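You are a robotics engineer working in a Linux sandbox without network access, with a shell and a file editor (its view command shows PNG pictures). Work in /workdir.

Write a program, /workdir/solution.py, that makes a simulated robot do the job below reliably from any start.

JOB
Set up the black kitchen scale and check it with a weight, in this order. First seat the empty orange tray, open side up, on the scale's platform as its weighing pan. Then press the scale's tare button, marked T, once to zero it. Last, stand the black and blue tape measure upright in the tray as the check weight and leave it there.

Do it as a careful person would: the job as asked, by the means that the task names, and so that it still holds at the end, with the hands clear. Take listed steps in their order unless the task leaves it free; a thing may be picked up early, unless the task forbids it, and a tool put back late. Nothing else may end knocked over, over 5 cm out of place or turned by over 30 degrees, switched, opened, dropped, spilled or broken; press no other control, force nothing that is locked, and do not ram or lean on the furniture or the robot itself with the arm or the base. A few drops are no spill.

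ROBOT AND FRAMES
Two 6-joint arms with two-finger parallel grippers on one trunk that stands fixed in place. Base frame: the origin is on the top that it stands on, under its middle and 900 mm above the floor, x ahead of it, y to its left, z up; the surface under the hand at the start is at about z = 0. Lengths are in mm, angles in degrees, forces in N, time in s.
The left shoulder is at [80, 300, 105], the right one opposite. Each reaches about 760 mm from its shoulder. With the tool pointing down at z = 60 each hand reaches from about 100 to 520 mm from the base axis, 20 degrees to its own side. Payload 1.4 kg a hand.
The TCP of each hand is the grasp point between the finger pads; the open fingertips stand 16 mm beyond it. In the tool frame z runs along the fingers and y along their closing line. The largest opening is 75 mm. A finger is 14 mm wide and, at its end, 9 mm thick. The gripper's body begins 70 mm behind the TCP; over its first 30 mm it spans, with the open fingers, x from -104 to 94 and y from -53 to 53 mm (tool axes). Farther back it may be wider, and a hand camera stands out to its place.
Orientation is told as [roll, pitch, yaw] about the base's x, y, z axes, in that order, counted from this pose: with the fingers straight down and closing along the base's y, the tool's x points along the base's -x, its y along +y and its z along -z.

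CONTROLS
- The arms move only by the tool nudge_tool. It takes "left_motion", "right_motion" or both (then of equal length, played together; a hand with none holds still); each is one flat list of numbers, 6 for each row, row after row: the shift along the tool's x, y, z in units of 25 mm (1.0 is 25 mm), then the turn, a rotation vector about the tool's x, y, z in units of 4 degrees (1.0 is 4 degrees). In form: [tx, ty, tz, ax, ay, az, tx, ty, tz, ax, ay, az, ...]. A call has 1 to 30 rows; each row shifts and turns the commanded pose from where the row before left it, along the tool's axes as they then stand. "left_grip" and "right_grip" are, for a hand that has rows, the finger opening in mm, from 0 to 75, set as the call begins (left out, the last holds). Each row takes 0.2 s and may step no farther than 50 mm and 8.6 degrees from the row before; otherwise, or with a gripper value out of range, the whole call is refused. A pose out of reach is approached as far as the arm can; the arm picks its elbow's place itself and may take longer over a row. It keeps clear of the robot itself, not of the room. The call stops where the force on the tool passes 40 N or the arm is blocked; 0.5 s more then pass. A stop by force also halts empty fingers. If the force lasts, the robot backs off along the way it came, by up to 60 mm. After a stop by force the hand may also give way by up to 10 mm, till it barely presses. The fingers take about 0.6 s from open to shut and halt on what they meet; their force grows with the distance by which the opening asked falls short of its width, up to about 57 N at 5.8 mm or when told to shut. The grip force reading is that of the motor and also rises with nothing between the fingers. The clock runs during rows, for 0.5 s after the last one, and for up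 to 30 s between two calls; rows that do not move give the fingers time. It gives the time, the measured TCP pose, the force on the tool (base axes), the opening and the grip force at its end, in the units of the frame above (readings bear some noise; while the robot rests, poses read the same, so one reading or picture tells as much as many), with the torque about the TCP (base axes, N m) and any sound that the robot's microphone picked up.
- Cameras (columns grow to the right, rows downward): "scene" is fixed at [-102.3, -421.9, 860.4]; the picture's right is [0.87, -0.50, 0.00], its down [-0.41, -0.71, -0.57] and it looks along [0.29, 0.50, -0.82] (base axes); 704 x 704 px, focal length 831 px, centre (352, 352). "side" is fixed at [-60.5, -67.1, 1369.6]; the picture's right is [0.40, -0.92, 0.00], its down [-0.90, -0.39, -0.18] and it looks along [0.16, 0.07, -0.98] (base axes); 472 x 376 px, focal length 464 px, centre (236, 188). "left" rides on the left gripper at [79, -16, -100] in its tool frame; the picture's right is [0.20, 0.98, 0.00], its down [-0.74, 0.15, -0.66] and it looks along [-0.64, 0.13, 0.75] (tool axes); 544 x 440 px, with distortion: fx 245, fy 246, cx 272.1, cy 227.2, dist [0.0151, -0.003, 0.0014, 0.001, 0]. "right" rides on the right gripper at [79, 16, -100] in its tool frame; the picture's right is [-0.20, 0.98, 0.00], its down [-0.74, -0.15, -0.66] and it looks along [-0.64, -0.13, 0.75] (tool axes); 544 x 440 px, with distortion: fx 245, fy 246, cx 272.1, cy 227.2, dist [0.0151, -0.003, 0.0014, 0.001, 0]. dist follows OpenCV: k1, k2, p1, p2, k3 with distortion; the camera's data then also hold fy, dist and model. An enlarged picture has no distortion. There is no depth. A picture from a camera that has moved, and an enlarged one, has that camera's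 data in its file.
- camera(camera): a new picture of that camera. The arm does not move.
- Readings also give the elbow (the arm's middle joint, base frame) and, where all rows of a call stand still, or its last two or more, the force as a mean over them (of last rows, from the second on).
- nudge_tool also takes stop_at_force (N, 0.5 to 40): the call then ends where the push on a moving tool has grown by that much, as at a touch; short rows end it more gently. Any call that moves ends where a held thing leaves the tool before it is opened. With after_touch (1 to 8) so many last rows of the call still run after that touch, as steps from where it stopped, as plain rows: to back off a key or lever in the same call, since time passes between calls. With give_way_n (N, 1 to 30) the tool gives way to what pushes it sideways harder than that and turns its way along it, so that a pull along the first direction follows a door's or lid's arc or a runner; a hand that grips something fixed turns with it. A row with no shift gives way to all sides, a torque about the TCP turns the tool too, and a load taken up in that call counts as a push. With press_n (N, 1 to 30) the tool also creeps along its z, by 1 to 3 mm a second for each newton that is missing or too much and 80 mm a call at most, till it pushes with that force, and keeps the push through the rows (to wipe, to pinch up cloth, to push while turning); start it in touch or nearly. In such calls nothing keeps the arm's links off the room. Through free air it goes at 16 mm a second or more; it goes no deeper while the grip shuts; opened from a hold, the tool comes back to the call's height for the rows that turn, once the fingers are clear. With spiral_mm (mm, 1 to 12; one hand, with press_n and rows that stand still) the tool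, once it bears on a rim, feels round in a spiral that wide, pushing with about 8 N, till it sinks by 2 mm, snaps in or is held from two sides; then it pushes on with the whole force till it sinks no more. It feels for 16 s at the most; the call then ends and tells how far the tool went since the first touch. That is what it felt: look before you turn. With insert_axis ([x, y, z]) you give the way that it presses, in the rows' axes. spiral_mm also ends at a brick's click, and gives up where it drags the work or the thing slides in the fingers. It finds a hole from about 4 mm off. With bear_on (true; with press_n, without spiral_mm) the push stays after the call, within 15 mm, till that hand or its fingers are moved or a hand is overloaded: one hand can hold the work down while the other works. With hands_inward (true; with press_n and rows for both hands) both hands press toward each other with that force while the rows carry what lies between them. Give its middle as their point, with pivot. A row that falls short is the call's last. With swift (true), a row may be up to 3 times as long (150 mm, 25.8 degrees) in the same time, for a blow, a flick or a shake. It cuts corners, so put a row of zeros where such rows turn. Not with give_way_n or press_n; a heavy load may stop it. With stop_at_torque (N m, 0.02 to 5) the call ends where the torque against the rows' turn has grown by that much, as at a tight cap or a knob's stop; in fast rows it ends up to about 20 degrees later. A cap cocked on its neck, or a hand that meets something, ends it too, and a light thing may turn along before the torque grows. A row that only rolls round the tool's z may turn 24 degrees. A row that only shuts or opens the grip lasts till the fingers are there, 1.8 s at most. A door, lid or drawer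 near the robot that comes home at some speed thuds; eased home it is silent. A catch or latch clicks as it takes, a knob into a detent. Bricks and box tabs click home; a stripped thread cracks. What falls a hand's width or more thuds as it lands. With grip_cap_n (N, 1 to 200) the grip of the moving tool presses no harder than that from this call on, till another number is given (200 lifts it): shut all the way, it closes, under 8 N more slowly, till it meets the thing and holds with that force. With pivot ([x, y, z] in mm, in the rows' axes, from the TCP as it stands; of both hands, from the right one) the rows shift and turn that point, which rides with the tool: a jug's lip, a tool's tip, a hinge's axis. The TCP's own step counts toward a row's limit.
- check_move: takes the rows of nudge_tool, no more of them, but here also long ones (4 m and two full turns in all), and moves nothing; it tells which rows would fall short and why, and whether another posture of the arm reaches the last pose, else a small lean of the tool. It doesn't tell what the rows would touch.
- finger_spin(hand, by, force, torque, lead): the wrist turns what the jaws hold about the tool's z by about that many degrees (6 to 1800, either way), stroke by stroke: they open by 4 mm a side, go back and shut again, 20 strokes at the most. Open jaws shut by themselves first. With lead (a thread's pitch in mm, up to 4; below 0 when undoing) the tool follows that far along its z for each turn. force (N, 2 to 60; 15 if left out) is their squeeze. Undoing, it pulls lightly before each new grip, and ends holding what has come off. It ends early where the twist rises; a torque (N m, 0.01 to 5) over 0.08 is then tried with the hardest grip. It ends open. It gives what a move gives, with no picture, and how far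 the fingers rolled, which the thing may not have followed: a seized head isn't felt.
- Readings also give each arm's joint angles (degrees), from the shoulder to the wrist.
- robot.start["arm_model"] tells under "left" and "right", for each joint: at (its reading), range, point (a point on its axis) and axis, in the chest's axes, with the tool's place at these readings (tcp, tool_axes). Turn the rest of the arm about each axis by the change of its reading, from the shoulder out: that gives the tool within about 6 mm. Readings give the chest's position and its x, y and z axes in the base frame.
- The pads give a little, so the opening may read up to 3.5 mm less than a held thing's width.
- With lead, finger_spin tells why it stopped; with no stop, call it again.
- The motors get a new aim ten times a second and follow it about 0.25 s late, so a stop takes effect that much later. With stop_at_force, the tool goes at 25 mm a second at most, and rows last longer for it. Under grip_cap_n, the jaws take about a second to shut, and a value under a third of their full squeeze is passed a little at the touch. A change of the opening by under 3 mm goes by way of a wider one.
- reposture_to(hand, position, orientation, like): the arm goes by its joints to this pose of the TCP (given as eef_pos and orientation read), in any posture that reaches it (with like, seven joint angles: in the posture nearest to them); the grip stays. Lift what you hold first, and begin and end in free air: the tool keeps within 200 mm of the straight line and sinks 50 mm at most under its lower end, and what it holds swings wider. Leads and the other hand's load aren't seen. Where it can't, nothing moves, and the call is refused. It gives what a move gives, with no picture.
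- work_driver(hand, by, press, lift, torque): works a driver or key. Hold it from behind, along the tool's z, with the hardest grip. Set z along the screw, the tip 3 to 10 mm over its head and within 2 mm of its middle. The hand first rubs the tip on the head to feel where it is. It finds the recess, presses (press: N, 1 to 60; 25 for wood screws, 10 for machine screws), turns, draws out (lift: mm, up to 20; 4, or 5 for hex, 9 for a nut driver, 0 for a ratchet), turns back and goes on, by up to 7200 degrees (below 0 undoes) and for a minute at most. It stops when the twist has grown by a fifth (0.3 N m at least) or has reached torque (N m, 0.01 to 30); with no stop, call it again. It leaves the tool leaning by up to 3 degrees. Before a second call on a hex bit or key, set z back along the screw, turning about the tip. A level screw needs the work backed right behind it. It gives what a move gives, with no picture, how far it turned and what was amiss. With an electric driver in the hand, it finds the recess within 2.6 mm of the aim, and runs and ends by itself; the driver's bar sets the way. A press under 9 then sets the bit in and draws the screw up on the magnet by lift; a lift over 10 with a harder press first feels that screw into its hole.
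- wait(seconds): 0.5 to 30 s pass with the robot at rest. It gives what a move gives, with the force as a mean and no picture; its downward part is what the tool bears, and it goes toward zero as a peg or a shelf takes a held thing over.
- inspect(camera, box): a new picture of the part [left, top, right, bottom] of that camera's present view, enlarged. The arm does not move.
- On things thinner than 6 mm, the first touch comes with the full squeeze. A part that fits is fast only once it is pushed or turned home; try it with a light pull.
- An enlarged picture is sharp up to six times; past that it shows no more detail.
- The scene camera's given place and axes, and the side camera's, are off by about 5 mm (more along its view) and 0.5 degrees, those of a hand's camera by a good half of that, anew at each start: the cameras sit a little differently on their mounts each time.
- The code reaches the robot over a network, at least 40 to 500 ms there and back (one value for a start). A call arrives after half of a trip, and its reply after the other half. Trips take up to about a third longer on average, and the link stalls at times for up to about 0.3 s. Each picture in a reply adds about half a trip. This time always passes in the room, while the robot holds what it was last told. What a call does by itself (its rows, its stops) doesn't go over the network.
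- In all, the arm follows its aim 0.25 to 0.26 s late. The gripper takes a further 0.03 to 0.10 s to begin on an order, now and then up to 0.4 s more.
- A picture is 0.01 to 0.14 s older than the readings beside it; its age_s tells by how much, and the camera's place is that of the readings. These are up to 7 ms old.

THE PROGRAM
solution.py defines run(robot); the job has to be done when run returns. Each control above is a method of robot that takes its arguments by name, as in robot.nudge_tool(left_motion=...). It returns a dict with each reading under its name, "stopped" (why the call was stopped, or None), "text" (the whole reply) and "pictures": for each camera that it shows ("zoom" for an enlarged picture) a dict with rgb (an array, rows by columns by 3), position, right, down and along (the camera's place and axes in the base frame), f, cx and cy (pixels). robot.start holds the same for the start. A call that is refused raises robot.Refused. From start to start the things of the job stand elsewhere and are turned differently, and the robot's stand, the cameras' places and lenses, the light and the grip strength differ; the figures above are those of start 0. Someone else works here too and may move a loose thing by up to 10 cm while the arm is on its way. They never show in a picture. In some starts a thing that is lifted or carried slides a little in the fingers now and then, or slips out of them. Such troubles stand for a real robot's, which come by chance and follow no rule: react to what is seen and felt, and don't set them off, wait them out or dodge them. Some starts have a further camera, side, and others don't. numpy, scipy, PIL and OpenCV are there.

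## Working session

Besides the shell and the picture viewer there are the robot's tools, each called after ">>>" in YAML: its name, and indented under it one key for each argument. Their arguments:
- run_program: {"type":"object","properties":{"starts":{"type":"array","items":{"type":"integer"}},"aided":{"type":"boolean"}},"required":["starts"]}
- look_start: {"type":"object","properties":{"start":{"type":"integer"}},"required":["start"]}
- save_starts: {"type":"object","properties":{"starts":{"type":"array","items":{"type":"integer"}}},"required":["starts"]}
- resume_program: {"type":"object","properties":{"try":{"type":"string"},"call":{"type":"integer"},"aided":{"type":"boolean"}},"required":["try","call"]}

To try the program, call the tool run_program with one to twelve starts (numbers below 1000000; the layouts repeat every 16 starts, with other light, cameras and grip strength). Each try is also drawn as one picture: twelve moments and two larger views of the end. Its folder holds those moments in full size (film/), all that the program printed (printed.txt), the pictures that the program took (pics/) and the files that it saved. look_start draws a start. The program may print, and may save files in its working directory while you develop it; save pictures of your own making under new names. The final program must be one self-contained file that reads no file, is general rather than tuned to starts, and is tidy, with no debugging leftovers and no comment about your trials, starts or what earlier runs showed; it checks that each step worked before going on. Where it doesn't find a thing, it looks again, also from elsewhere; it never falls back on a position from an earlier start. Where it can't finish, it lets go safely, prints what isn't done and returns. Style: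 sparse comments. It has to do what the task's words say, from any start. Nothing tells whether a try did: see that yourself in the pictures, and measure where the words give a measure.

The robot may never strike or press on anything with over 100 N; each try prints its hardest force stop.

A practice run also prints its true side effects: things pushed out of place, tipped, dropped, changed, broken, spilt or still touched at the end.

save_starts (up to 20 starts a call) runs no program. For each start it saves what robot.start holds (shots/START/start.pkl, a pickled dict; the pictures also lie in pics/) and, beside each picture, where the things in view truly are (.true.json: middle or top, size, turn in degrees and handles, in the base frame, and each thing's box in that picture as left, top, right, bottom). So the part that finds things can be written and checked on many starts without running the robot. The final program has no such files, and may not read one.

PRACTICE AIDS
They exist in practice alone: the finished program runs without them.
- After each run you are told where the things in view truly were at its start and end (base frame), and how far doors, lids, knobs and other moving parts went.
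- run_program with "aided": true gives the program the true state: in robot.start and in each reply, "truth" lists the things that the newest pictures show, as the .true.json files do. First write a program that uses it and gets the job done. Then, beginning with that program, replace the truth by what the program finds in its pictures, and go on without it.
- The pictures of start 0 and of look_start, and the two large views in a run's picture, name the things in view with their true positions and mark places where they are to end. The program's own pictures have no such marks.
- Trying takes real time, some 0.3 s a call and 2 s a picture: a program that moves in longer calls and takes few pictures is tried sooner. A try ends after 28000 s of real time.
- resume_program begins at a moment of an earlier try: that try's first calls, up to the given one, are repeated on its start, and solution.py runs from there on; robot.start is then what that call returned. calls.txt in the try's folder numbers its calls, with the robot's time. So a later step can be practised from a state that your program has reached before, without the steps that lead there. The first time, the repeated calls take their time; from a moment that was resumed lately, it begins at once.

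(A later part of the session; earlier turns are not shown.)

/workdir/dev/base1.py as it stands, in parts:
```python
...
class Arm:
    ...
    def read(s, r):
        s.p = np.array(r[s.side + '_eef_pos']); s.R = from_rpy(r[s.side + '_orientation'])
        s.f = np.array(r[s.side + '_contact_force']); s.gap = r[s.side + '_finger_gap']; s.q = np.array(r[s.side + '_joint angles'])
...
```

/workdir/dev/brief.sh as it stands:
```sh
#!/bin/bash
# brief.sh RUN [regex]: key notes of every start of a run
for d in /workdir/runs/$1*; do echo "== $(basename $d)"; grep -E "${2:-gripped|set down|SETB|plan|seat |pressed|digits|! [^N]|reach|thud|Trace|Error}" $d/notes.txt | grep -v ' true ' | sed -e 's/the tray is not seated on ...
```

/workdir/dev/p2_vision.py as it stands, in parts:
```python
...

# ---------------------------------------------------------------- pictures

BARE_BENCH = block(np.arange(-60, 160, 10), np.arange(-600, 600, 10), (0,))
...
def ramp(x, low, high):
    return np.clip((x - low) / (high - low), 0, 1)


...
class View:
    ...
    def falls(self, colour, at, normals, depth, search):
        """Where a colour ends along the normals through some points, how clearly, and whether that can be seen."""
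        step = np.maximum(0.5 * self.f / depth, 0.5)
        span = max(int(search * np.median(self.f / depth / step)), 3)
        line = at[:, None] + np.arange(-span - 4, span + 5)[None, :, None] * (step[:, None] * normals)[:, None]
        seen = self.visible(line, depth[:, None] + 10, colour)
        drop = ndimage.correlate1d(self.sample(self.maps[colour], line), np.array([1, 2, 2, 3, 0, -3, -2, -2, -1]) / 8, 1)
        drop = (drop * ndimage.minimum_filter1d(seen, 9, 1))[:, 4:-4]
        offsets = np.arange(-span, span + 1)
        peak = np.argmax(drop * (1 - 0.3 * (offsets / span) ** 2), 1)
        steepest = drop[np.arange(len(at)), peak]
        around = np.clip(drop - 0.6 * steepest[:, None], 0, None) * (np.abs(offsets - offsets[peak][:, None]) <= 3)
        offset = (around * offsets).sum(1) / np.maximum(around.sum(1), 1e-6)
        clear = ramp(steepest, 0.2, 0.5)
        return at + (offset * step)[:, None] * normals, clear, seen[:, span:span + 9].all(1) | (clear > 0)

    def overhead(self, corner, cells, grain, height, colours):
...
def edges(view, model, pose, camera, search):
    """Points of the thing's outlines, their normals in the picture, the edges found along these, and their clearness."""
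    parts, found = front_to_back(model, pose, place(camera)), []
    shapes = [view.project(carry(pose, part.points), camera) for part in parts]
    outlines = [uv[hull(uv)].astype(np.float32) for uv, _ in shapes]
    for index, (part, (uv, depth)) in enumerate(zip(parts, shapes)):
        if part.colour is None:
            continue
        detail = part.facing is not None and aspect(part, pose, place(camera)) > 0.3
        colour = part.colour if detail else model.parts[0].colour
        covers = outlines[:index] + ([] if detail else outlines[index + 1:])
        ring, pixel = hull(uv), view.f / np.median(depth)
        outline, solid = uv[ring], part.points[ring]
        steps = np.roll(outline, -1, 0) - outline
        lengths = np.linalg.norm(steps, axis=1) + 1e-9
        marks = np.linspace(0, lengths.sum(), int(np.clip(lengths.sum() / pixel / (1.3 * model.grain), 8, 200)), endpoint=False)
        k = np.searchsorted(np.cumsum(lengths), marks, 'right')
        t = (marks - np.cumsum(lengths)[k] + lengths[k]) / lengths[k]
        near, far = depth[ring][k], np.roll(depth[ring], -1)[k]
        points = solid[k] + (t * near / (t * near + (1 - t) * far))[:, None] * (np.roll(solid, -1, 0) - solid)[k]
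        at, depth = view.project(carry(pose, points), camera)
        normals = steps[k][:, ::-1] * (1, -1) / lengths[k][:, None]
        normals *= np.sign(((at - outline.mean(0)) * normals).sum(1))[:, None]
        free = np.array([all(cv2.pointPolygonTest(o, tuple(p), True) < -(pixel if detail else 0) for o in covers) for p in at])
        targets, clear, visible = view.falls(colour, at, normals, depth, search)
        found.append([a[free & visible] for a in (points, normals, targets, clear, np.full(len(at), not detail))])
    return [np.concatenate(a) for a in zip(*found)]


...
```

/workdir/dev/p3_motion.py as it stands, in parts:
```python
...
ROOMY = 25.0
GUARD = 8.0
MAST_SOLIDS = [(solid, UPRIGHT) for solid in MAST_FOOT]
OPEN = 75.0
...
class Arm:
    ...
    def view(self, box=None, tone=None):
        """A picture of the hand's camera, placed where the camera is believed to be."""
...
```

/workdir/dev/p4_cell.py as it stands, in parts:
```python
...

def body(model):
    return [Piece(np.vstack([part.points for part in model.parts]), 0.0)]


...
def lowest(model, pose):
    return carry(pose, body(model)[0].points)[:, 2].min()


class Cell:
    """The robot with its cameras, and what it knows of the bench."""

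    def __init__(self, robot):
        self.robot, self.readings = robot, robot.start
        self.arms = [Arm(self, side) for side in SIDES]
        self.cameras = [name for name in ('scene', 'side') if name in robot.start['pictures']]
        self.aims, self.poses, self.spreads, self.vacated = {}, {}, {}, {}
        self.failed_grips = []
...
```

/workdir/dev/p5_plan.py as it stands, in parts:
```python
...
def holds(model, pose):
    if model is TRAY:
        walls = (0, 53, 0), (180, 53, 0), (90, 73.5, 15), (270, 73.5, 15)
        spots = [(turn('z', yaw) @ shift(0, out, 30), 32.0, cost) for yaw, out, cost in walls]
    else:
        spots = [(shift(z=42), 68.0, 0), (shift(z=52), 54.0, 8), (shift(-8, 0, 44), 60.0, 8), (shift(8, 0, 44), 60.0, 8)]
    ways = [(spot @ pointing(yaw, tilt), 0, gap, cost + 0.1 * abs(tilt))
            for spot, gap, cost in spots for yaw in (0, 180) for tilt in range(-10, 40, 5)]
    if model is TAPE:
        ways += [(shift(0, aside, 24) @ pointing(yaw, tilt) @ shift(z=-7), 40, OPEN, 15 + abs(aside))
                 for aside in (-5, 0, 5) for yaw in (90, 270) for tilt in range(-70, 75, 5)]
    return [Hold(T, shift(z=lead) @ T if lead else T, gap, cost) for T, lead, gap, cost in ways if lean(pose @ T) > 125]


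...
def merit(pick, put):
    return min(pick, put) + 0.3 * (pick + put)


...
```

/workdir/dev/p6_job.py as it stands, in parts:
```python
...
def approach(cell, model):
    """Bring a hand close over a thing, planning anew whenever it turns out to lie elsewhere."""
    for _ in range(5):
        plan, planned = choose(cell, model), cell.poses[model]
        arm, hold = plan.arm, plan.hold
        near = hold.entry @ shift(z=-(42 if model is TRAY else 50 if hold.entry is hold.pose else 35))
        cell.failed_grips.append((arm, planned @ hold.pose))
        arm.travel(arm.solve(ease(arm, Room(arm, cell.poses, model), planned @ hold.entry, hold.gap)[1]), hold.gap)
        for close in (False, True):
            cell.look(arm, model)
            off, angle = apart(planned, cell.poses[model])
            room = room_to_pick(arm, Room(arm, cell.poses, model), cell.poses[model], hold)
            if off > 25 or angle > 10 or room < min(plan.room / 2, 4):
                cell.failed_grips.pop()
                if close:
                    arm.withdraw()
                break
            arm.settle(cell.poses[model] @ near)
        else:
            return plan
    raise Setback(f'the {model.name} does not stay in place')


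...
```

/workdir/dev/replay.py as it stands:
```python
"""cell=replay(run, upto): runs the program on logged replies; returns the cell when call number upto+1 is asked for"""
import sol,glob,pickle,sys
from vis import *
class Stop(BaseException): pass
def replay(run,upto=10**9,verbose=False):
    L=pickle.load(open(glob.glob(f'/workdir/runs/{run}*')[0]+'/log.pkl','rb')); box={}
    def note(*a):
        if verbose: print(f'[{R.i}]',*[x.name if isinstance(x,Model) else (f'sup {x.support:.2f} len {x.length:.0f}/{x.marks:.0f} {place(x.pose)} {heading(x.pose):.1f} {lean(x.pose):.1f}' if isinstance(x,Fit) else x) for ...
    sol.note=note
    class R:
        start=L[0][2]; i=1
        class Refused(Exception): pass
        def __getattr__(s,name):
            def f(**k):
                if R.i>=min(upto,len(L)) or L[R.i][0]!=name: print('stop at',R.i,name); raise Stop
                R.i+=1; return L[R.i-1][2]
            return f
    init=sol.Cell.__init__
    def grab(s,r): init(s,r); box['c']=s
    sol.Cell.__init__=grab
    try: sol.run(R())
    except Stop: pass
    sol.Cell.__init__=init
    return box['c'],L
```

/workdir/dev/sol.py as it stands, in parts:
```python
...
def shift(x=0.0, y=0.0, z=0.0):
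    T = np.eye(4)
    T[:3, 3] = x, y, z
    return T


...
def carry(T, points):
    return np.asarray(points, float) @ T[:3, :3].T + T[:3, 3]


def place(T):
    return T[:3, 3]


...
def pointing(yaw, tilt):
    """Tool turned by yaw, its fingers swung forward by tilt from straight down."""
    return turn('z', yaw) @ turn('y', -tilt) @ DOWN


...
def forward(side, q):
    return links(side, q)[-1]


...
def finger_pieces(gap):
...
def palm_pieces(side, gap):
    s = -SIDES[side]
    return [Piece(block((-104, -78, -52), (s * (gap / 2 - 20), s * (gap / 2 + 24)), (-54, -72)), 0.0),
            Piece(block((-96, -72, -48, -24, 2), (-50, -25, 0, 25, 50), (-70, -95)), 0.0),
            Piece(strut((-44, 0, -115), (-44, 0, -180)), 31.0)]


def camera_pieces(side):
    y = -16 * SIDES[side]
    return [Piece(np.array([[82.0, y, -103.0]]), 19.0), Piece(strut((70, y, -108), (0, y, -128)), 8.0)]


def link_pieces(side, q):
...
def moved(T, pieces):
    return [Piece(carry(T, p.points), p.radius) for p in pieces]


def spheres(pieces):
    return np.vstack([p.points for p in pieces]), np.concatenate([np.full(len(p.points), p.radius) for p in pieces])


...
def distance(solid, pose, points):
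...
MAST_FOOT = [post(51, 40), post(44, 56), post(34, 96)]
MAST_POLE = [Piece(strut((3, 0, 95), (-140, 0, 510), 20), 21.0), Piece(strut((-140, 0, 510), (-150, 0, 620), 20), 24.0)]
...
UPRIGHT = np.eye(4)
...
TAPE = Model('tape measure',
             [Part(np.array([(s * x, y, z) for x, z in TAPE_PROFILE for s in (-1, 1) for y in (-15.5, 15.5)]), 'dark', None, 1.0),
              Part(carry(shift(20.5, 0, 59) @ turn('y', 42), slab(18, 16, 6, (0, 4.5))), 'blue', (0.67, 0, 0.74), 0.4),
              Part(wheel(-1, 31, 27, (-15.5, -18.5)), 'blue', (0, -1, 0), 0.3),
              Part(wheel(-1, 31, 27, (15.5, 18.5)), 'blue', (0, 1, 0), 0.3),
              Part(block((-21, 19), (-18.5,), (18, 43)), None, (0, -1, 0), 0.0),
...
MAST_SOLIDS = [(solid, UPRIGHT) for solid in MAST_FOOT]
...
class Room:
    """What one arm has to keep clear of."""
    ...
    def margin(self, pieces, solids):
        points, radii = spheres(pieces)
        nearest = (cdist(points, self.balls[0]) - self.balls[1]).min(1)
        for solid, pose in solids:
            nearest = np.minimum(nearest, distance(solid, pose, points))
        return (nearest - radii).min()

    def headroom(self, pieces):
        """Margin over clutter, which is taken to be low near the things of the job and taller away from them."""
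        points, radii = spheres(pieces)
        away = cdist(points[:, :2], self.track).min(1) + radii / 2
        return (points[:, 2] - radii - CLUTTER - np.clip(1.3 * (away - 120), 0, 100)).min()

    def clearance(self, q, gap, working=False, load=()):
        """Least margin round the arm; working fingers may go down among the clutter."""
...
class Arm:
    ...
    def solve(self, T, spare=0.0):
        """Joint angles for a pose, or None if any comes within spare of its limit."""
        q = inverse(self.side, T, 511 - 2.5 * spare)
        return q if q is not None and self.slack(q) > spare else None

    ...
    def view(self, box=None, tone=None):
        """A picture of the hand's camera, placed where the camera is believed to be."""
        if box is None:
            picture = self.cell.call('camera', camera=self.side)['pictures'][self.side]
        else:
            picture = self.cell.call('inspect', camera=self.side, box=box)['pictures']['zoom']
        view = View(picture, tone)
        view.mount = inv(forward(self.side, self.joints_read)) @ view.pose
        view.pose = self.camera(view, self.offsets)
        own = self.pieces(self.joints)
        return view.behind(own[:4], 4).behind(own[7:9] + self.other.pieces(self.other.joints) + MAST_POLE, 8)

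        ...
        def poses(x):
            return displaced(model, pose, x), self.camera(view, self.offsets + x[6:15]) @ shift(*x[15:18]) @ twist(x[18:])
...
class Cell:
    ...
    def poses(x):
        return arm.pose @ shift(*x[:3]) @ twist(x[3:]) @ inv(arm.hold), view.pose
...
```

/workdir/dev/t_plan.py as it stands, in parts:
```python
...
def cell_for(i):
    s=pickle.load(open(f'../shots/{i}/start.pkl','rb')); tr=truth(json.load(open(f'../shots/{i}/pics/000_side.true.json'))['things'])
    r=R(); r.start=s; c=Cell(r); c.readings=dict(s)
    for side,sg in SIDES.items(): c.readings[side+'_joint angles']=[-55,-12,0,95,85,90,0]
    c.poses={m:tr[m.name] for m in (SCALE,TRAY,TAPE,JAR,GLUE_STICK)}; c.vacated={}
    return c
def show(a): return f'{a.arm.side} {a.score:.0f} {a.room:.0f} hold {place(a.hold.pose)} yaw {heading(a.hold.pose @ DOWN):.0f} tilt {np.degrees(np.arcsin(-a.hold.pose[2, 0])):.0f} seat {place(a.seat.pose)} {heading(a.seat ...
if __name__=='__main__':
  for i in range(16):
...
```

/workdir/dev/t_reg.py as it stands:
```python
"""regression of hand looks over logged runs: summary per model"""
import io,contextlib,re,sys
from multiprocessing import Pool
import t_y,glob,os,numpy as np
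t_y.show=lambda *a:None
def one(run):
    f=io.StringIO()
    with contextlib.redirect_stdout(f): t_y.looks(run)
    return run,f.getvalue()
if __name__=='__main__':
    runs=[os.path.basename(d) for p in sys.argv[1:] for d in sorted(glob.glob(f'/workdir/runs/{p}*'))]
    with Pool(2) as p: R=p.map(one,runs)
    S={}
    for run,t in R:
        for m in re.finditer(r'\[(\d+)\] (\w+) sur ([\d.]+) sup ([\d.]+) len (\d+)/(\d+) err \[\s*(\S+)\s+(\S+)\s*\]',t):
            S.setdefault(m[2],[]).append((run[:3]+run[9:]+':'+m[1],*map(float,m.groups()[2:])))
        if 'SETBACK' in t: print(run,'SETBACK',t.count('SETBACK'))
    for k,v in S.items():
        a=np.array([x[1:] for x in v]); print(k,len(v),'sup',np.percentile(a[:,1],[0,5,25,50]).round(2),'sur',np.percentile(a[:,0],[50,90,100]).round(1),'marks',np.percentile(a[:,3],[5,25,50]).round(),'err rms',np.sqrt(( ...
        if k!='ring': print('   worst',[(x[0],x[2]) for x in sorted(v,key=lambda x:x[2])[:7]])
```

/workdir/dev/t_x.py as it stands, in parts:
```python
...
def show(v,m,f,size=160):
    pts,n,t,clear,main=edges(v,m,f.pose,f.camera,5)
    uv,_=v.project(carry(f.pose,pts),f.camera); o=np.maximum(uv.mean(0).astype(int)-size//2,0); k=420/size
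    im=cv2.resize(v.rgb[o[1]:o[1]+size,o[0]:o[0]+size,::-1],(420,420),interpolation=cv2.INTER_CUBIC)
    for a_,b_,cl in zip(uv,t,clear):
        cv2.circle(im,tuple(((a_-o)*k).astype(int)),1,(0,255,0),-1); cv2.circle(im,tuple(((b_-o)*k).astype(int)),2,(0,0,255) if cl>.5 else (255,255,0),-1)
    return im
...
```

>>> run_program:
  starts: [43,59,75,57]
  aided: true

```text
start 43: the program ran to its end; ended at 508 s after 179 calls; force stops 0; side effects: none; picture: runs/015_start43/film.png
truly, at the start (base frame, mm): printed tray middle [240.0, 159.0, 15.0], turned 0.0 degrees; kitchen scale pan top [498.0, 120.0, 18.0], turned -90.0 degrees; kitchen scale tare button middle [394.0, 65.0, 19.0], slid to -0.0 (shut 0.0, open 2.0); tape measure middle [83.0, -7.0, 33.0], turned -84.0 degrees; dryer heat dial middle [432.0, 350.0, 57.0], turned to 0.0 degrees (shut 0.0, open 180.0); failed print middle [370.0, 353.0, 9.0], turned -90.0 degrees; scorched coaster middle [350.0, 265.0, 3.0], turned -82.0 degrees; cleaning cloth middle [298.0, -272.0, 1.0]; sponge middle [510.0, 248.0, 16.0]; glue stick cap middle [230.0, 280.0, 79.0], turned -90.0 degrees; glass cleaner bottle middle [480.0, -320.0, 112.0], turned 110.0 degrees; glue stick middle [230.0, 280.0, 39.0], turned -90.0 degrees; dryer start button middle [435.0, 480.0, 53.0], slid to -0.0 (shut 0.0, open 2.0); glass cleaner bottle trigger middle [490.0, -349.0, 180.0], turned to -0.0 degrees (shut 0.0, open 20.0); spool dryer middle [559.0, 410.0, 46.0], turned -90.0 degrees; printed cube middle [270.0, -135.0, 10.0], turned 95.0 degrees
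truly, at the end (base frame, mm): printed tray middle [505.0, 119.0, 33.0], turned -90.0 degrees; kitchen scale pan top [498.0, 120.0, 18.0], turned -90.0 degrees; kitchen scale tare button middle [394.0, 65.0, 19.0], slid to -0.0 (shut 0.0, open 2.0); tape measure middle [508.0, 119.0, 55.0], turned -2.0 degrees; pair of laser goggles middle [299.0, 464.0, 25.0], turned -86.0 degrees; glue stick cap middle [230.0, 280.0, 79.0], turned -90.0 degrees; clip lever middle [201.0, 337.0, 10.0], turned to -0.0 degrees (shut 0.0, open 35.0); plywood coaster middle [225.0, 580.0, 3.0], turned -87.0 degrees; binder clip middle [201.0, 334.0, 5.0], turned 10.0 degrees; glue stick middle [230.0, 280.0, 39.0], turned -90.0 degrees; dryer start button middle [435.0, 480.0, 53.0], slid to -0.0 (shut 0.0, open 2.0); failed print middle [370.0, 353.0, 9.0], turned -90.0 degrees; clip lever middle [387.0, 549.0, 10.0], turned to -0.0 degrees (shut 0.0, open 35.0); binder clip middle [384.0, 547.0, 5.0], turned -60.0 degrees; dryer heat dial middle [432.0, 350.0, 57.0], turned to 0.0 degrees (shut 0.0, open 180.0); engraver mains cord middle [322.0, 661.0, 21.0]
truly, parts that move: kitchen scale tare button slides from 0 (shut) to 2 (open) mm: -0 at the start, -0 to -0 on the way, -0 at the end; dryer heat dial turns from 0 (shut) to 180 (open) degrees: 0 at the start, 0 to 0 on the way, 0 at the end; dryer start button slides from 0 (shut) to 2 (open) mm: -0 at the start, -0 to -0 on the way, -0 at the end; glass cleaner bottle trigger turns from 0 (shut) to 20 (open) degrees: -0 at the start, -0 to -0 on the way, -0 at the end; clip lever turns from 0 (shut) to 35 (open) degrees: -0 at the start, -0 to -0 on the way, -0 at the end; clip lever turns from 0 (shut) to 35 (open) degrees: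 -0 at the start, -0 to -0 on the way, -0 at the end; clip lever turns from 0 (shut) to 35 (open) degrees: -0 at the start, -0 to -0 on the way, -0 at the end; dryer lid turns from 0 (shut) to 100 (open) degrees: -0 at the start, -0 to -0 on the way, -0 at the end
Setback: no free way for the left arm.
Setback: the fingers did not get round the tape measure.
Setback: the fingers did not get round the tape measure.
Setback: the tape measure does not stay in place.
Setback: the fingers did not get round the tape measure.
Done.

start 59: the program ran to its end; ended at 1120 s after 376 calls; force stops 0; side effects: none; picture: runs/015_start59/film.png
truly, at the start (base frame, mm): printed tray middle [240.0, 159.0, 15.0], turned 0.0 degrees; kitchen scale pan top [498.0, 120.0, 18.0], turned -90.0 degrees; kitchen scale tare button middle [394.0, 65.0, 19.0], slid to -0.0 (shut 0.0, open 2.0); tape measure middle [83.0, -7.0, 33.0], turned -84.0 degrees; dryer heat dial middle [432.0, 350.0, 57.0], turned to 0.0 degrees (shut 0.0, open 180.0); failed print middle [370.0, 353.0, 9.0], turned -90.0 degrees; scorched coaster middle [350.0, 265.0, 3.0], turned -82.0 degrees; cleaning cloth middle [298.0, -272.0, 1.0]; sponge middle [510.0, 248.0, 16.0]; glue stick cap middle [230.0, 280.0, 79.0], turned -90.0 degrees; glass cleaner bottle middle [480.0, -320.0, 112.0], turned 110.0 degrees; glue stick middle [230.0, 280.0, 39.0], turned -90.0 degrees; dryer start button middle [435.0, 480.0, 53.0], slid to -0.0 (shut 0.0, open 2.0); glass cleaner bottle trigger middle [490.0, -349.0, 180.0], turned to -0.0 degrees (shut 0.0, open 20.0); spool dryer middle [559.0, 410.0, 46.0], turned -90.0 degrees; printed cube middle [270.0, -135.0, 10.0], turned 95.0 degrees
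truly, at the end (base frame, mm): printed tray middle [506.0, 120.0, 33.0], turned -90.0 degrees; kitchen scale pan top [498.0, 120.0, 18.0], turned -90.0 degrees; kitchen scale tare button middle [394.0, 65.0, 19.0], slid to -0.0 (shut 0.0, open 2.0); tape measure middle [506.0, 120.0, 55.0], turned 91.0 degrees; pair of laser goggles middle [299.0, 464.0, 25.0], turned -86.0 degrees; glue stick cap middle [230.0, 280.0, 79.0], turned -90.0 degrees; clip lever middle [201.0, 337.0, 10.0], turned to -0.0 degrees (shut 0.0, open 35.0); plywood coaster middle [225.0, 580.0, 3.0], turned -87.0 degrees; binder clip middle [201.0, 334.0, 5.0], turned 10.0 degrees; glue stick middle [230.0, 280.0, 39.0], turned -90.0 degrees; failed print middle [370.0, 353.0, 9.0], turned -90.0 degrees; dryer heat dial middle [432.0, 350.0, 57.0], turned to 0.0 degrees (shut 0.0, open 180.0); cleaning cloth middle [298.0, -272.0, 1.0]; scorched coaster middle [350.0, 265.0, 3.0], turned -82.0 degrees; glass cleaner bottle trigger middle [490.0, -349.0, 180.0], turned to -0.0 degrees (shut 0.0, open 20.0); glass cleaner bottle middle [480.0, -320.0, 112.0], turned 110.0 degrees
truly, parts that move: kitchen scale tare button slides from 0 (shut) to 2 (open) mm: -0 at the start, -0 to -0 on the way, -0 at the end; dryer heat dial turns from 0 (shut) to 180 (open) degrees: 0 at the start, 0 to 0 on the way, 0 at the end; dryer start button slides from 0 (shut) to 2 (open) mm: -0 at the start, -0 to -0 on the way, -0 at the end; glass cleaner bottle trigger turns from 0 (shut) to 20 (open) degrees: -0 at the start, -0 to -0 on the way, -0 at the end; clip lever turns from 0 (shut) to 35 (open) degrees: -0 at the start, -0 to -0 on the way, -0 at the end; clip lever turns from 0 (shut) to 35 (open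) degrees: -0 at the start, -0 to -0 on the way, -0 at the end; clip lever turns from 0 (shut) to 35 (open) degrees: -0 at the start, -0 to -0 on the way, -0 at the end; dryer lid turns from 0 (shut) to 100 (open) degrees: -0 at the start, -0 to -0 on the way, -0 at the end
Setback: the fingers did not get round the tape measure.
Setback: the fingers did not get round the tape measure.
Setback: the tape measure does not stay in place.
Setback: the tape measure does not stay in place.
Setback: the fingers did not get round the tape measure.
Setback: the left hand fell short.
Setback: the fingers did not get round the tape measure.
Setback: the right hand fell short.
Setback: the left hand fell short.
Setback: the fingers did not get round the tape measure.
Setback: the right hand fell short.
Setback: the right hand fell short.
Done.

start 75: the program ran to its end; ended at 175 s after 75 calls; force stops 0; side effects: none; picture: runs/015_start75/film.png
truly, at the start (base frame, mm): printed tray middle [240.0, 159.0, 15.0], turned 0.0 degrees; kitchen scale pan top [498.0, 120.0, 18.0], turned -90.0 degrees; kitchen scale tare button middle [394.0, 65.0, 19.0], slid to -0.0 (shut 0.0, open 2.0); tape measure middle [83.0, -7.0, 33.0], turned -84.0 degrees; dryer heat dial middle [432.0, 350.0, 57.0], turned to 0.0 degrees (shut 0.0, open 180.0); failed print middle [370.0, 353.0, 9.0], turned -90.0 degrees; scorched coaster middle [350.0, 265.0, 3.0], turned -82.0 degrees; cleaning cloth middle [298.0, -272.0, 1.0]; sponge middle [510.0, 248.0, 16.0]; glue stick cap middle [230.0, 280.0, 79.0], turned -90.0 degrees; glass cleaner bottle middle [480.0, -320.0, 112.0], turned 110.0 degrees; glue stick middle [230.0, 280.0, 39.0], turned -90.0 degrees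; dryer start button middle [435.0, 480.0, 53.0], slid to -0.0 (shut 0.0, open 2.0); glass cleaner bottle trigger middle [490.0, -349.0, 180.0], turned to -0.0 degrees (shut 0.0, open 20.0); spool dryer middle [559.0, 410.0, 46.0], turned -90.0 degrees; printed cube middle [270.0, -135.0, 10.0], turned 95.0 degrees
truly, at the end (base frame, mm): printed tray middle [502.0, 118.0, 33.0], turned -91.0 degrees; kitchen scale pan top [498.0, 120.0, 18.0], turned -90.0 degrees; kitchen scale tare button middle [394.0, 65.0, 19.0], slid to -0.0 (shut 0.0, open 2.0); tape measure middle [508.0, 118.0, 55.0], turned 90.0 degrees; pair of laser goggles middle [299.0, 464.0, 25.0], turned -86.0 degrees; glue stick cap middle [230.0, 280.0, 79.0], turned -90.0 degrees; clip lever middle [201.0, 337.0, 10.0], turned to -0.0 degrees (shut 0.0, open 35.0); plywood coaster middle [225.0, 580.0, 3.0], turned -87.0 degrees; binder clip middle [201.0, 334.0, 5.0], turned 10.0 degrees; glue stick middle [230.0, 280.0, 39.0], turned -90.0 degrees; failed print middle [370.0, 353.0, 9.0], turned -90.0 degrees; clip lever middle [387.0, 549.0, 10.0], turned to -0.0 degrees (shut 0.0, open 35.0); binder clip middle [384.0, 547.0, 5.0], turned -60.0 degrees; dryer heat dial middle [432.0, 350.0, 57.0], turned to 0.0 degrees (shut 0.0, open 180.0); engraver mains cord middle [322.0, 661.0, 21.0]; cleaning cloth middle [298.0, -272.0, 1.0]
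truly, parts that move: kitchen scale tare button slides from 0 (shut) to 2 (open) mm: -0 at the start, -0 to -0 on the way, -0 at the end; dryer heat dial turns from 0 (shut) to 180 (open) degrees: 0 at the start, 0 to 0 on the way, 0 at the end; dryer start button slides from 0 (shut) to 2 (open) mm: -0 at the start, -0 to -0 on the way, -0 at the end; glass cleaner bottle trigger turns from 0 (shut) to 20 (open) degrees: -0 at the start, -0 to -0 on the way, -0 at the end; clip lever turns from 0 (shut) to 35 (open) degrees: -0 at the start, -0 to -0 on the way, -0 at the end; clip lever turns from 0 (shut) to 35 (open) degrees: -0 at the start, -0 to -0 on the way, -0 at the end; clip lever turns from 0 (shut) to 35 (open) degrees: -0 at the start, -0 to -0 on the way, -0 at the end; dryer lid turns from 0 (shut) to 100 (open) degrees: -0 at the start, -0 to -0 on the way, -0 at the end
Done.

start 57: the program ran to its end; ended at 218 s after 93 calls; force stops 0; side effects: none; picture: runs/015_start57/film.png
truly, at the start (base frame, mm): printed tray middle [240.0, 59.0, 15.0], turned 0.0 degrees; kitchen scale pan top [498.0, 20.0, 18.0], turned -90.0 degrees; kitchen scale tare button middle [394.0, -35.0, 19.0], slid to -0.0 (shut 0.0, open 2.0); tape measure middle [113.0, 44.0, 33.0], turned 2.0 degrees; dryer heat dial middle [432.0, 250.0, 57.0], turned to 0.0 degrees (shut 0.0, open 180.0); dryer start button middle [435.0, 380.0, 53.0], slid to -0.0 (shut 0.0, open 2.0); printed block middle [450.0, -300.0, 18.0], turned -90.0 degrees; failed print middle [370.0, 253.0, 9.0], turned -90.0 degrees; printed knob middle [350.0, -225.0, 13.0], turned 132.0 degrees; glass cleaner bottle middle [480.0, -420.0, 112.0], turned 110.0 degrees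; printed cup middle [450.0, -200.0, 38.0], turned -90.0 degrees; cleaning cloth middle [298.0, -372.0, 1.0]; spool dryer middle [559.0, 310.0, 46.0], turned -90.0 degrees; glass cleaner bottle trigger middle [490.0, -449.0, 180.0], turned to -0.0 degrees (shut 0.0, open 20.0); printed cube middle [270.0, -235.0, 10.0], turned 95.0 degrees; pair of laser goggles middle [299.0, 364.0, 25.0], turned -86.0 degrees
truly, at the end (base frame, mm): printed tray middle [501.0, 20.0, 33.0], turned -90.0 degrees; kitchen scale pan top [498.0, 20.0, 18.0], turned -90.0 degrees; kitchen scale tare button middle [394.0, -35.0, 19.0], slid to -0.0 (shut 0.0, open 2.0); tape measure middle [504.0, 19.0, 55.0], turned -15.0 degrees; plywood coaster middle [225.0, 480.0, 3.0], turned -87.0 degrees; pair of laser goggles middle [299.0, 364.0, 25.0], turned -86.0 degrees; engraver power switch middle [237.0, 655.0, 52.0], turned to -12.0 degrees (shut -12.0, open 12.0); engraver mains cord middle [322.0, 561.0, 21.0]; cleaning cloth middle [298.0, -372.0, 1.0]; clip lever middle [387.0, 449.0, 10.0], turned to -0.0 degrees (shut 0.0, open 35.0); binder clip middle [384.0, 447.0, 5.0], turned -60.0 degrees; engraver start button middle [238.0, 720.0, 53.0], slid to -0.0 (shut 0.0, open 2.0); clip lever middle [201.0, 237.0, 10.0], turned to -0.0 degrees (shut 0.0, open 35.0); binder clip middle [201.0, 234.0, 5.0], turned 10.0 degrees; dryer start button middle [435.0, 380.0, 53.0], slid to -0.0 (shut 0.0, open 2.0); printed cube middle [210.0, -235.0, 10.0], turned 58.0 degrees
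truly, parts that move: kitchen scale tare button slides from 0 (shut) to 2 (open) mm: -0 at the start, -0 to -0 on the way, -0 at the end; dryer heat dial turns from 0 (shut) to 180 (open) degrees: 0 at the start, 0 to 0 on the way, 0 at the end; dryer start button slides from 0 (shut) to 2 (open) mm: -0 at the start, -0 to -0 on the way, -0 at the end; glass cleaner bottle trigger turns from 0 (shut) to 20 (open) degrees: -0 at the start, -0 to -0 on the way, -0 at the end; engraver power switch turns from -12 (shut) to 12 (open) degrees: -12 at the start, -12 to -12 on the way, -12 at the end; clip lever turns from 0 (shut) to 35 (open) degrees: -0 at the start, -0 to -0 on the way, -0 at the end; engraver start button slides from 0 (shut) to 2 (open) mm: -0 at the start, -0 to -0 on the way, -0 at the end; clip lever turns from 0 (shut) to 35 (open) degrees: -0 at the start, -0 to -0 on the way, -0 at the end
Done.
```

```bash
cd /workdir/dev; ./brief.sh 015_start43 'plan.*tape|SETB|reach|gripped' | sed "s/out of reach, approached as far as the arm can: //; s/ ! None//; s/seat .*//" | cut -c1-120; ./brief.sh 015_start59 'plan.*tape|SETB|reach|gripped' | sed "s/out of reach, approached as far as the arm can: //; s/ ! None//; s/seat .*//" | cut -c1-120 | head -30;  ./brief.sh 015_start57 'plan.*tape|SETB|reach|gripped'; ./brief.sh 015_start75 'plan.*tape|SETB|reach|gripped'
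```

```text
== 015_start43
[27] gripped 1.60 [ -0.5 -51.5 31.2]
[51] plan left tape 1.80 13.14 hold [ 0. 9. 29.7] yaw -90 tilt 35 gap 75.0 
[55] plan left tape -9.84 0.13 hold [-0. -1.8 30.8] yaw 90 tilt 15 gap 75.0 
[55] SETBACK no free way for the left arm
[55] plan left tape -10.57 0.15 hold [ 0. 4. 29.7] yaw -90 tilt 35 gap 75.0 
[65] ["left hand row 4 (row 4: the arm would meet the robot's body; short by 5.0 mm and 0.0 deg
[65] SETBACK the fingers did not get round the tape
[69] plan left tape -20.97 3.16 hold [ 0. 3. 30.3] yaw 90 tilt -25 gap 75.0 
[76] plan left tape -23.25 1.40 hold [ 0. 3. 30.3] yaw 90 tilt -25 gap 75.0 
[87] ["left hand row 5 (row 5: the arm would meet the robot's body; short by 6.0 mm and 0.0 deg
[87] SETBACK the fingers did not get round the tape
[92] plan right tape -30.18 5.63 hold [ 0. 3. 30.3] yaw -90 tilt 25 gap 75.0 
[99] plan left tape -9.78 0.01 hold [ 0. 0. 52.] yaw 0 tilt 30 gap 54.0 
[106] plan right tape -36.72 0.60 hold [ 0. 2.4 30.6] yaw -90 tilt 20 gap 75.0 
[113] plan left tape -9.75 0.02 hold [ 0. 0. 52.] yaw 0 tilt 30 gap 54.0 
[120] plan left tape -10.13 0.03 hold [ 0. 0. 52.] yaw 0 tilt 35 gap 54.0 
[122] SETBACK the tape does not stay in place
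[122] plan right tape -36.90 0.46 hold [ 0. 2.4 30.6] yaw -90 tilt 20 gap 75.0 
[129] plan left tape -10.15 0.03 hold [ 0. 0. 52.] yaw 0 tilt 35 gap 54.0 
[136] plan left tape -41.46 0.01 hold [ 0. 8. 30.3] yaw -90 tilt 25 gap 75.0 
[142] plan left tape -47.48 0.16 hold [ 0. 4. 29.7] yaw -90 tilt 35 gap 75.0 
[151] ["left hand row 3 (row 3: the arm would meet the robot's body; short by 3.0 mm and 0.0 de
[151] SETBACK the fingers did not get round the tape
[155] plan left tape -56.49 0.11 hold [ 0. 1.2 30.9] yaw 90 tilt -10 gap 75.0 
[164] gripped 71.60 [-0.6 0.1 32. ]
== 015_start59
[20] gripped 1.90 [ 2.5 -54.2 31.9]
[47] plan left tape -0.45 11.40 hold [ 0. 9. 29.7] yaw -90 tilt 35 gap 75.0 
[51] plan left tape -10.06 0.18 hold [ 0. 4. 29.7] yaw -90 tilt 35 gap 75.0 
[61] ["left hand row 3 (row 3: the arm would meet the robot's body; short by 4.0 mm and 0.0 deg
[61] SETBACK the fingers did not get round the tape
[65] plan left tape -13.04 3.65 hold [ 0. 2.4 30.6] yaw 90 tilt -20 gap 75.0 
[71] plan left tape -16.20 0.99 hold [ 0. 3. 30.3] yaw 90 tilt -25 gap 75.0 
[81] ["left hand row 3 (row 3: the arm would meet the robot's body; short by 3.0 mm and 0.0 deg
[81] SETBACK the fingers did not get round the tape
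[86] plan right tape -30.27 5.56 hold [ 0. 3. 30.3] yaw -90 tilt 25 gap 75.0 
[93] plan left tape -8.07 0.01 hold [ 0. 0. 52.] yaw 0 tilt 30 gap 54.0 
[100] plan right tape -36.84 0.51 hold [ 0. 2.4 30.6] yaw -90 tilt 20 gap 75.0 
[107] plan left tape -7.61 0.02 hold [ 0. 0. 52.] yaw 0 tilt 25 gap 54.0 
[114] plan right tape -37.06 0.34 hold [ 0. 2.4 30.6] yaw -90 tilt 20 gap 75.0 
[121] SETBACK the tape does not stay in place
[121] plan left tape -8.06 0.01 hold [ 0. 0. 52.] yaw 0 tilt 30 gap 54.0 
[128] plan right tape -36.68 0.63 hold [ 0. 2.4 30.6] yaw -90 tilt 20 gap 75.0 
[135] plan left tape -8.47 0.03 hold [ 0. 0. 52.] yaw 0 tilt 35 gap 54.0 
[142] plan right tape -36.63 0.67 hold [ 0. 2.4 30.6] yaw -90 tilt 20 gap 75.0 
[149] plan left tape -39.17 3.69 hold [ 0. 9. 29.7] yaw -90 tilt 35 gap 75.0 
[157] SETBACK the tape does not stay in place
[157] plan left tape -41.86 0.18 hold [ 0. 1.2 30.9] yaw 90 tilt -10 gap 75.0 
[167] ["left hand row 3 (row 3: the arm would meet the robot's body; short by 3.0 mm and 0.0 de
[167] SETBACK the fingers did not get round the tape
[172] plan right tape -36.51 0.76 hold [ 0. 2.4 30.6] yaw -90 tilt 20 gap 75.0 
[179] plan left tape -10.00 0.01 hold [ 0. 0. 52.] yaw 0 tilt 35 gap 54.0 
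[186] plan left tape -41.45 0.00 hold [ 0. 8. 30.3] yaw -90 tilt 25 gap 75.0 
[189] plan left tape -45.99 0.01 hold [ 0. 3.5 30.1] yaw -90 tilt 30 gap 75.0 
[198] ["left hand row 1 (row 1: the arm would meet the robot's body; short by 5.0 mm and 0.0 de
== 015_start57
[20] gripped 1.70 [ -0.6 -52.3 32.2]
[46] plan right tape 10.00 25.00 hold [ 0. 0. 42.] yaw 0 tilt -0 gap 68.0 seat [244.2 59.8 0. ] -30 0
[56] gripped 31.60 [ 0.5 -1.5 41.8]
[68] plan left tape 34.10 25.00 hold [ 0. 0. 42.] yaw 0 tilt 30 gap 68.0 seat [0. 0. 3.] 75 0
[80] gripped 31.70 [-1.2 0.4 43.3]
== 015_start75
[20] gripped 1.60 [ -0.9 -52.8 30.2]
[47] plan left tape -0.32 11.51 hold [ 0. 9. 29.7] yaw -90 tilt 35 gap 75.0 seat [0. 0. 3.] 180 0
[51] plan left tape -9.29 0.77 hold [ 0. 4. 29.7] yaw -90 tilt 35 gap 75.0 seat [0. 0. 3.] 180 0
[58] ! None ["left hand out of reach, approached as far as the arm can: row 7 (row 7: the arm would meet the robot's body; short by 4.0 mm and 0.0 deg
[59] gripped 71.10 [ 0.5 3.3 35.1]
```

```bash
cd /workdir/dev && cat > t_g.py <<'EOF'
from replay import *
from t_plan import cell_for
def parts(side,q,gap=75):
    T=forward(side,q); out={}
    groups={'fing':moved(T,finger_pieces(gap)),'palm':moved(T,palm_pieces(side,gap)),'cam':moved(T,camera_pieces(side)),'link':link_pieces(side,q)[1:]}
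    for n,p in groups.items():
        pts,r=spheres(p)
        out[n+'-foot']=min((distance(s,UPRIGHT,pts)-r).min() for s in MAST_FOOT)
        b=spheres(MAST_POLE); out[n+'-pole']=((cdist(pts,b[0])-b[1]).min(1)-r).min()
    return ' '.join(f'{k} {v:.0f}' for k,v in sorted(out.items(),key=lambda a:a[1])[:3])
if __name__=='__main__':
  for run,n in (('015_start43',65),('015_start43',87),('015_start75',58),('015_start59',61)):
    c,L=replay(run,n); arm=c.arms[0]
    print(run,n,'read',place(forward('left',arm.joints_read)),'believed',place(arm.pose),'tape',place(c.poses.get(TAPE,UPRIGHT)),'off',arm.offsets,'q',arm.joints)
    print('   read:',parts('left',arm.joints_read),'| believed:',parts('left',arm.joints))
  c=cell_for(11)
  for arm in c.arms:
    for yaw in (90,270):
        for tilt in range(-60,65,10):
            T=c.poses[TAPE]@shift(0,0,24)@pointing(yaw,tilt)@shift(z=-7); q=arm.solve(T,4)
            if q is not None:
                m=Room(arm,c.poses,TAPE).clearance(q,75,True)
                if m>0.5: print(arm.side,yaw,tilt,f'{m:.0f}',q,parts(arm.side,q))
EOF
python3 t_g.py 2>&1 | grep -v -e Setback -e "stop at"
```

```text
015_start43 65 read [ 65.4 -30.3  66.6] believed [ 79.1 -10.3  56.2] tape [ 75.4 -11.    0. ] off [ 3.5  2.   0.1  4.5 -0.5 -0.6 -1.9 -2.  -1.4] q [-75.5  12.3 107.9  64.5 -34.8 -98.3]
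   read: fing-foot 4 palm-pole 8 fing-pole 21 | believed: fing-foot 15 palm-pole 20 fing-pole 38
015_start43 87 read [ 67.5 -27.3  59.8] believed [82.4 -6.  50.9] tape [80.6 -6.  -0. ] off [ 3.9  1.9  0.4  4.6  0.5 -1.  -2.2 -1.8 -1.7] q [-65.8  18.4 108.7  61.5 -23.9  69.5]
   read: fing-foot 5 cam-pole 27 fing-pole 46 | believed: fing-foot 21 cam-pole 40 fing-pole 65
015_start75 58 read [ 73.2 -33.4  49.2] believed [83.1 -9.8 35.1] tape [79.2 -9.3  0. ] off [ 3.3  2.4  0.6  4.5 -1.  -0.8 -3.8 -2.  -0.2] q [ -74.7   14.3  110.5   60.9  -34.8 -100.2]
   read: fing-foot 5 palm-pole 9 fing-pole 26 | believed: fing-foot 17 palm-pole 17 palm-foot 32
015_start59 61 read [ 65.8 -32.3  67.9] believed [ 77.9 -10.   57. ] tape [ 74.  -10.1   0. ] off [ 3.3  1.9  0.4  4.7 -0.5 -0.8 -1.  -1.6 -0.9] q [-75.7  12.7 107.3  65.4 -34.8 -99.2]
   read: fing-foot 5 palm-pole 9 fing-pole 21 | believed: fing-foot 15 palm-pole 19 fing-pole 37
left 90 -20 14 [-67.5  18.1 111.7  56.2 -19.1  72.5] fing-foot 24 cam-pole 26 cam-foot 43
left 90 -10 1 [-72.2  14.3 112.7  55.   -9.8  78. ] cam-pole 7 fing-foot 26 cam-foot 32
left 270 30 3 [-76.7  13.3 111.8  59.  -29.7 -98.4] palm-pole 9 fing-foot 20 palm-foot 23
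left 270 40 5 [ -71.5   16.9  110.1   63.3  -38.9 -106.2] fing-foot 23 palm-pole 30 palm-foot 37
right 90 -20 9 [ 67.9  20.4 108.7  60.7  17.6 -60.4] cam-pole 17 fing-foot 24 cam-foot 41
right 270 20 2 [ 82.1  10.5 113.9  60.6  19.4 104.7] palm-pole 7 palm-foot 16 fing-foot 17
right 270 30 12 [ 76.6  14.4 110.8  65.7  28.1 112.2] fing-foot 20 palm-pole 24 palm-foot 29
```

```bash
cd /workdir/dev && cat > t_g2.py <<'EOF'
from t_g import *
offs={}
for run,n in (('015_start43',99),('015_start59',93)):
    c,L=replay(run,n); print([a.offsets for a in c.arms], place(c.poses[TAPE])); offs=[a.offsets for a in c.arms]
c=cell_for(11); c.poses[TAPE]=shift(-2,-1)@c.poses[TAPE]
def raw(arm,q,gap):
    r=Room(arm,c.poses,TAPE); P=finger_pieces(gap)+palm_pieces(arm.side,gap)+camera_pieces(arm.side)
    return r.margin(moved(forward(arm.side,q),P)+link_pieces(arm.side,q)[1:],r.solids),r.margin(moved(forward(arm.side,q-arm.offsets[:6]),P),MAST_SOLIDS),r.headroom(moved(forward(arm.side,q),P[2:]))+10
for arm,o in zip(c.arms,offs):
    for scale in (1,0):
        arm.offsets=o*scale; res=[]
        for yaw,sh,z,tilt in itertools.product((0,180),range(-24,25,8),(26,34,42,52),range(-60,65,10)):
            if math.hypot(sh,max(z-30,0))>27: continue
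            T=c.poses[TAPE]@shift(sh,0,z)@pointing(yaw,tilt); q=arm.solve(T,4)
            if q is not None: a=raw(arm,q,50); res.append((min(a[0],a[1]-8,a[2]),'thick',yaw,sh,z,tilt,np.array(a)))
        for yaw,sh,z,tilt in itertools.product((90,270),range(-10,11,5),(24,30,36),range(-60,65,5)):
            T=c.poses[TAPE]@shift(0,sh,z)@pointing(yaw,tilt)@shift(z=-7); q=arm.solve(T,4)
            if q is not None: a=raw(arm,q,75); res.append((min(a[0],a[1]-8,a[2]),'len',yaw,sh,z,tilt,np.array(a)))
        res.sort(key=lambda r:-r[0]); print(arm.side,scale)
        for kind in ('thick','len'):
            for r in [r for r in res if r[1]==kind][:4]: print('  ',f'{r[0]:.0f}',*r[1:])
EOF
python3 t_g2.py 2>&1 | grep -v -e Setback -e "stop at"
```

```text
[array([ 3.6,  1.9,  0.4,  5. , -0.1, -0.8, -2.6, -1.9, -1.9]), array([-0.3,  0.2, -0.2, -1.8,  0.8, -2.8, -0. , -0.3,  0.3])] [82.7 -5.6  0. ]
[array([ 3.4,  1.8,  0.5,  5. , -0. , -1.3, -1.9, -1.9, -1.5]), array([-0.6,  0.5,  0.1, -1.7,  0.5, -3.1,  0.1, -0.2,  0.4])] [82.5 -6.   0. ]
left 1
   5 thick 0 24 42 0 [ 5.6 12.6 41.8]
   2 thick 0 24 42 10 [ 6.  10.4 72.2]
   2 thick 0 24 34 0 [ 5.1 10.3 33.8]
   2 thick 0 24 34 10 [ 3.5  9.6 64.2]
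   10 len 90 10 24 -20 [31.8 18.5 13.8]
   10 len 90 10 36 -25 [31.3 18.5 15.3]
   10 len 90 10 30 -20 [31.8 18.4 19.8]
   10 len 90 10 36 -20 [31.8 18.4 25.8]
left 0
   -2 thick 0 24 42 10 [ 6.   6.  72.2]
   -2 thick 0 24 42 0 [ 5.6  5.6 41.8]
   -3 thick 0 24 42 -10 [ 5.4  5.4 13.4]
   -3 thick 0 24 34 -10 [5.4 5.4 5.4]
   24 len 90 10 36 -20 [31.8 31.8 25.8]
   22 len 270 10 36 35 [30.1 30.1 28.1]
   21 len 270 10 30 35 [28.9 28.9 22.1]
   20 len 90 10 30 -20 [31.8 31.8 19.8]
right 1
   -5 thick 180 16 42 30 [1.1 2.9 1.6]
   -6 thick 180 24 42 20 [ 1.8  2.4 25. ]
   -7 thick 180 16 42 20 [ 0.8  1.4 35.3]
   -7 thick 180 0 52 40 [-0.9  1.2  1.8]
   16 len 90 10 30 -20 [26.7 23.8 19.8]
   16 len 90 10 36 -20 [28.6 23.7 25.8]
   15 len 90 10 36 -25 [31.3 23.3 15.3]
   15 len 270 10 36 25 [25.9 22.7 50. ]
right 0
   -6 thick 180 24 42 20 [ 1.8  1.8 25. ]
   -6 thick 180 8 52 30 [ 1.6  1.6 21.9]
   -7 thick 180 16 42 30 [1.1 1.1 1.6]
   -7 thick 180 16 42 20 [ 0.8  0.8 35.3]
   21 len 270 10 36 30 [29.4 29.4 39.3]
   21 len 270 10 30 30 [28.9 28.9 33.3]
   21 len 90 10 36 -20 [28.6 28.6 25.8]
   20 len 270 10 24 30 [27.6 27.6 27.3]
```

```bash
cd /workdir/dev && python3 - <<'EOF'
def sub(path,a,b):
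    s=open(path).read(); assert s.count(a)==1,(path,a,s.count(a)); open(path,'w').write(s.replace(a,b))
sub('p5_plan.py',"""        ways += [(shift(0, aside, 24) @ pointing(yaw, tilt) @ shift(z=-7), 40, OPEN, 15 + abs(aside))
                 for aside in (-5, 0, 5) for yaw""","""        ways += [(shift(0, aside, 27) @ pointing(yaw, tilt) @ shift(z=-7), 38, OPEN, 15 + 0.06 * aside ** 2)
                 for aside in (-10, -5, 0, 5, 10) for yaw""")
sub('p5_plan.py',"""    return min(pick, put) + 0.3 * (pick + put)
""","""    return min(pick, put) + 0.3 * (pick + put) + 10 * math.log(min(pick, put, 10) / 10)
""")
sub('p6_job.py',"room < min(plan.room / 2, 4)","room < min(plan.room - 2, 3)")
sub('p3_motion.py',"GUARD = 8.0","GUARD = 7.0")
sub('p2_vision.py','''        clear = ramp(steepest, 0.2, 0.5)
        return at + (offset * step)[:, None] * normals, clear, seen[:, span:span + 9].all(1) | (clear > 0)
''','''        return at + (offset * step)[:, None] * normals, steepest, seen[:, span:span + 9].all(1) | (steepest > 0.2)
''')
sub('p2_vision.py','''        targets, clear, visible = view.falls(colour, at, normals, depth, search)
        found.append([a[free & visible] for a in (points, normals, targets, clear, np.full(len(at), not detail))])
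''','''        targets, drop, visible = view.falls(colour, at, normals, depth, search)
        shadow = (colour == 'dark') & (carry(pose, points)[:, 2] < lowest(model, pose) + 2) & (drop < 0.85)
        found.append([a[free & visible & ~shadow] for a in (points, normals, targets, ramp(drop, 0.2, 0.5), np.full(len(at), not detail))])
''')
sub('p2_vision.py',"how clearly, and whether","how sharply, and whether")
s=open('p4_cell.py').read()
a=s.index('def body(model)'); b=s.index('class Cell:')
chunk=s[a:b]; open('p4_cell.py','w').write(s[:a]+s[b:])
sub('p2_vision.py','''# ---------------------------------------------------------------- pictures
''',chunk+'''# ---------------------------------------------------------------- pictures
''')
EOF
python3 build.py hook.py; sed -i 's/k=420\/size/k=420\/size/' t_x.py; python3 t_y.py 014_start43:55:57 015_start43:54:65 015_start75:50:58 015_start59:50:60;  python3 t_reg.py 011 014
```

```text
014_start43
 [56] ring sur 3.0 sup 0.25 len 21/0 err [ 0. -0.] [56] tape sur 6.5 sup 0.91 len 88/125 err [-7.4 -3. ]
015_start43
 [55] ring sur 5.3 sup 0.40 len 30/0 err [ 0. -0.] [55] tape sur 6.7 sup 0.92 len 88/126 err [-7.5 -3.1]
 [57] ring sur 1.9 sup 0.57 len 51/0 err [-0.  -0.1] [57] tape sur 0.3 sup 0.95 len 106/125 err [-7.7 -3.8]
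 [59] ring sur 2.1 sup 0.38 len 22/0 err [-0.  -0.1] [59] tape sur 0.3 sup 0.94 len 105/126 err [-8.2 -3.7]
 [62] ring sur 2.4 sup 0.47 len 18/0 err [-0.  -0.1] [62] tape sur 0.2 sup 0.92 len 101/132 err [-8.7 -3.8]
015_start75
 [51] ring sur 2.9 sup 0.41 len 21/0 err [-0.  -0.1] [51] tape sur 3.8 sup 0.90 len 94/129 err [-4.7 -3.5]
 [53] ring sur 0.3 sup 0.09 len 9/0 err [0. 0.] [53] tape sur 0.6 sup 0.98 len 107/136 err [-4.2 -3.9]
 [55] ring sur 0.3 sup 0.13 len 8/0 err [0. 0.] [55] tape sur 0.3 sup 0.98 len 107/137 err [-4.5 -3.7]
 [57] ring sur 0.1 sup 0.15 len 8/0 err [0. 0.] [57] tape sur 0.2 sup 0.96 len 105/137 err [-4.8 -3.4]
015_start59
 [51] ring sur 5.9 sup 0.45 len 35/0 err [ 0. -0.] [51] tape sur 7.1 sup 0.92 len 90/127 err [-7.5 -3.2]
 [53] ring sur 2.3 sup 0.64 len 60/0 err [-0.  -0.1] [53] tape sur 0.4 sup 0.94 len 105/128 err [-7.8 -4.1]
 [55] ring sur 2.5 sup 0.49 len 28/0 err [-0.  -0.1] [55] tape sur 0.2 sup 0.95 len 103/128 err [-8.4 -4.2]
 [58] ring sur 3.1 sup 0.66 len 24/0 err [-0.  -0.1] [58] tape sur 0.2 sup 0.90 len 92/130 err [-8.6 -4.3]
014_start27 SETBACK 1
scal 82 sup [0.8 0.8 0.9 0.9] sur [ 0.7  5.7 11. ] marks [140. 152. 172.] err rms [4.6 1.7]
   worst [('01441:43', 0.75), ('01441:45', 0.76), ('01123:40', 0.77), ('01125:41', 0.77), ('01128:46', 0.78), ('01459:40', 0.78), ('01446:45', 0.8)]
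ring 56 sup [0.  0.  0.  0.7] sur [0.3 2.8 7.4] marks [0. 0. 0.] err rms [0. 0.]
tray 70 sup [0.3 0.9 1.  1. ] sur [0.9 4.5 6.7] marks [0. 0. 0.] err rms [4.2 2.1]
   worst [('01427:73', 0.26), ('01128:82', 0.88), ('01441:50', 0.9), ('01441:90', 0.92), ('01128:50', 0.93), ('01125:47', 0.94), ('01125:72', 0.94)]
tape 53 sup [0.6 0.8 0.9 0.9] sur [1.1 5.2 9.2] marks [ 0.  0. 58.] err rms [3.7 2.7]
   worst [('01120:96', 0.64), ('01131:60', 0.71), ('01131:57', 0.73), ('01441:71', 0.78), ('01441:69', 0.84), ('01441:90', 0.84), ('01123:52', 0.85)]
```

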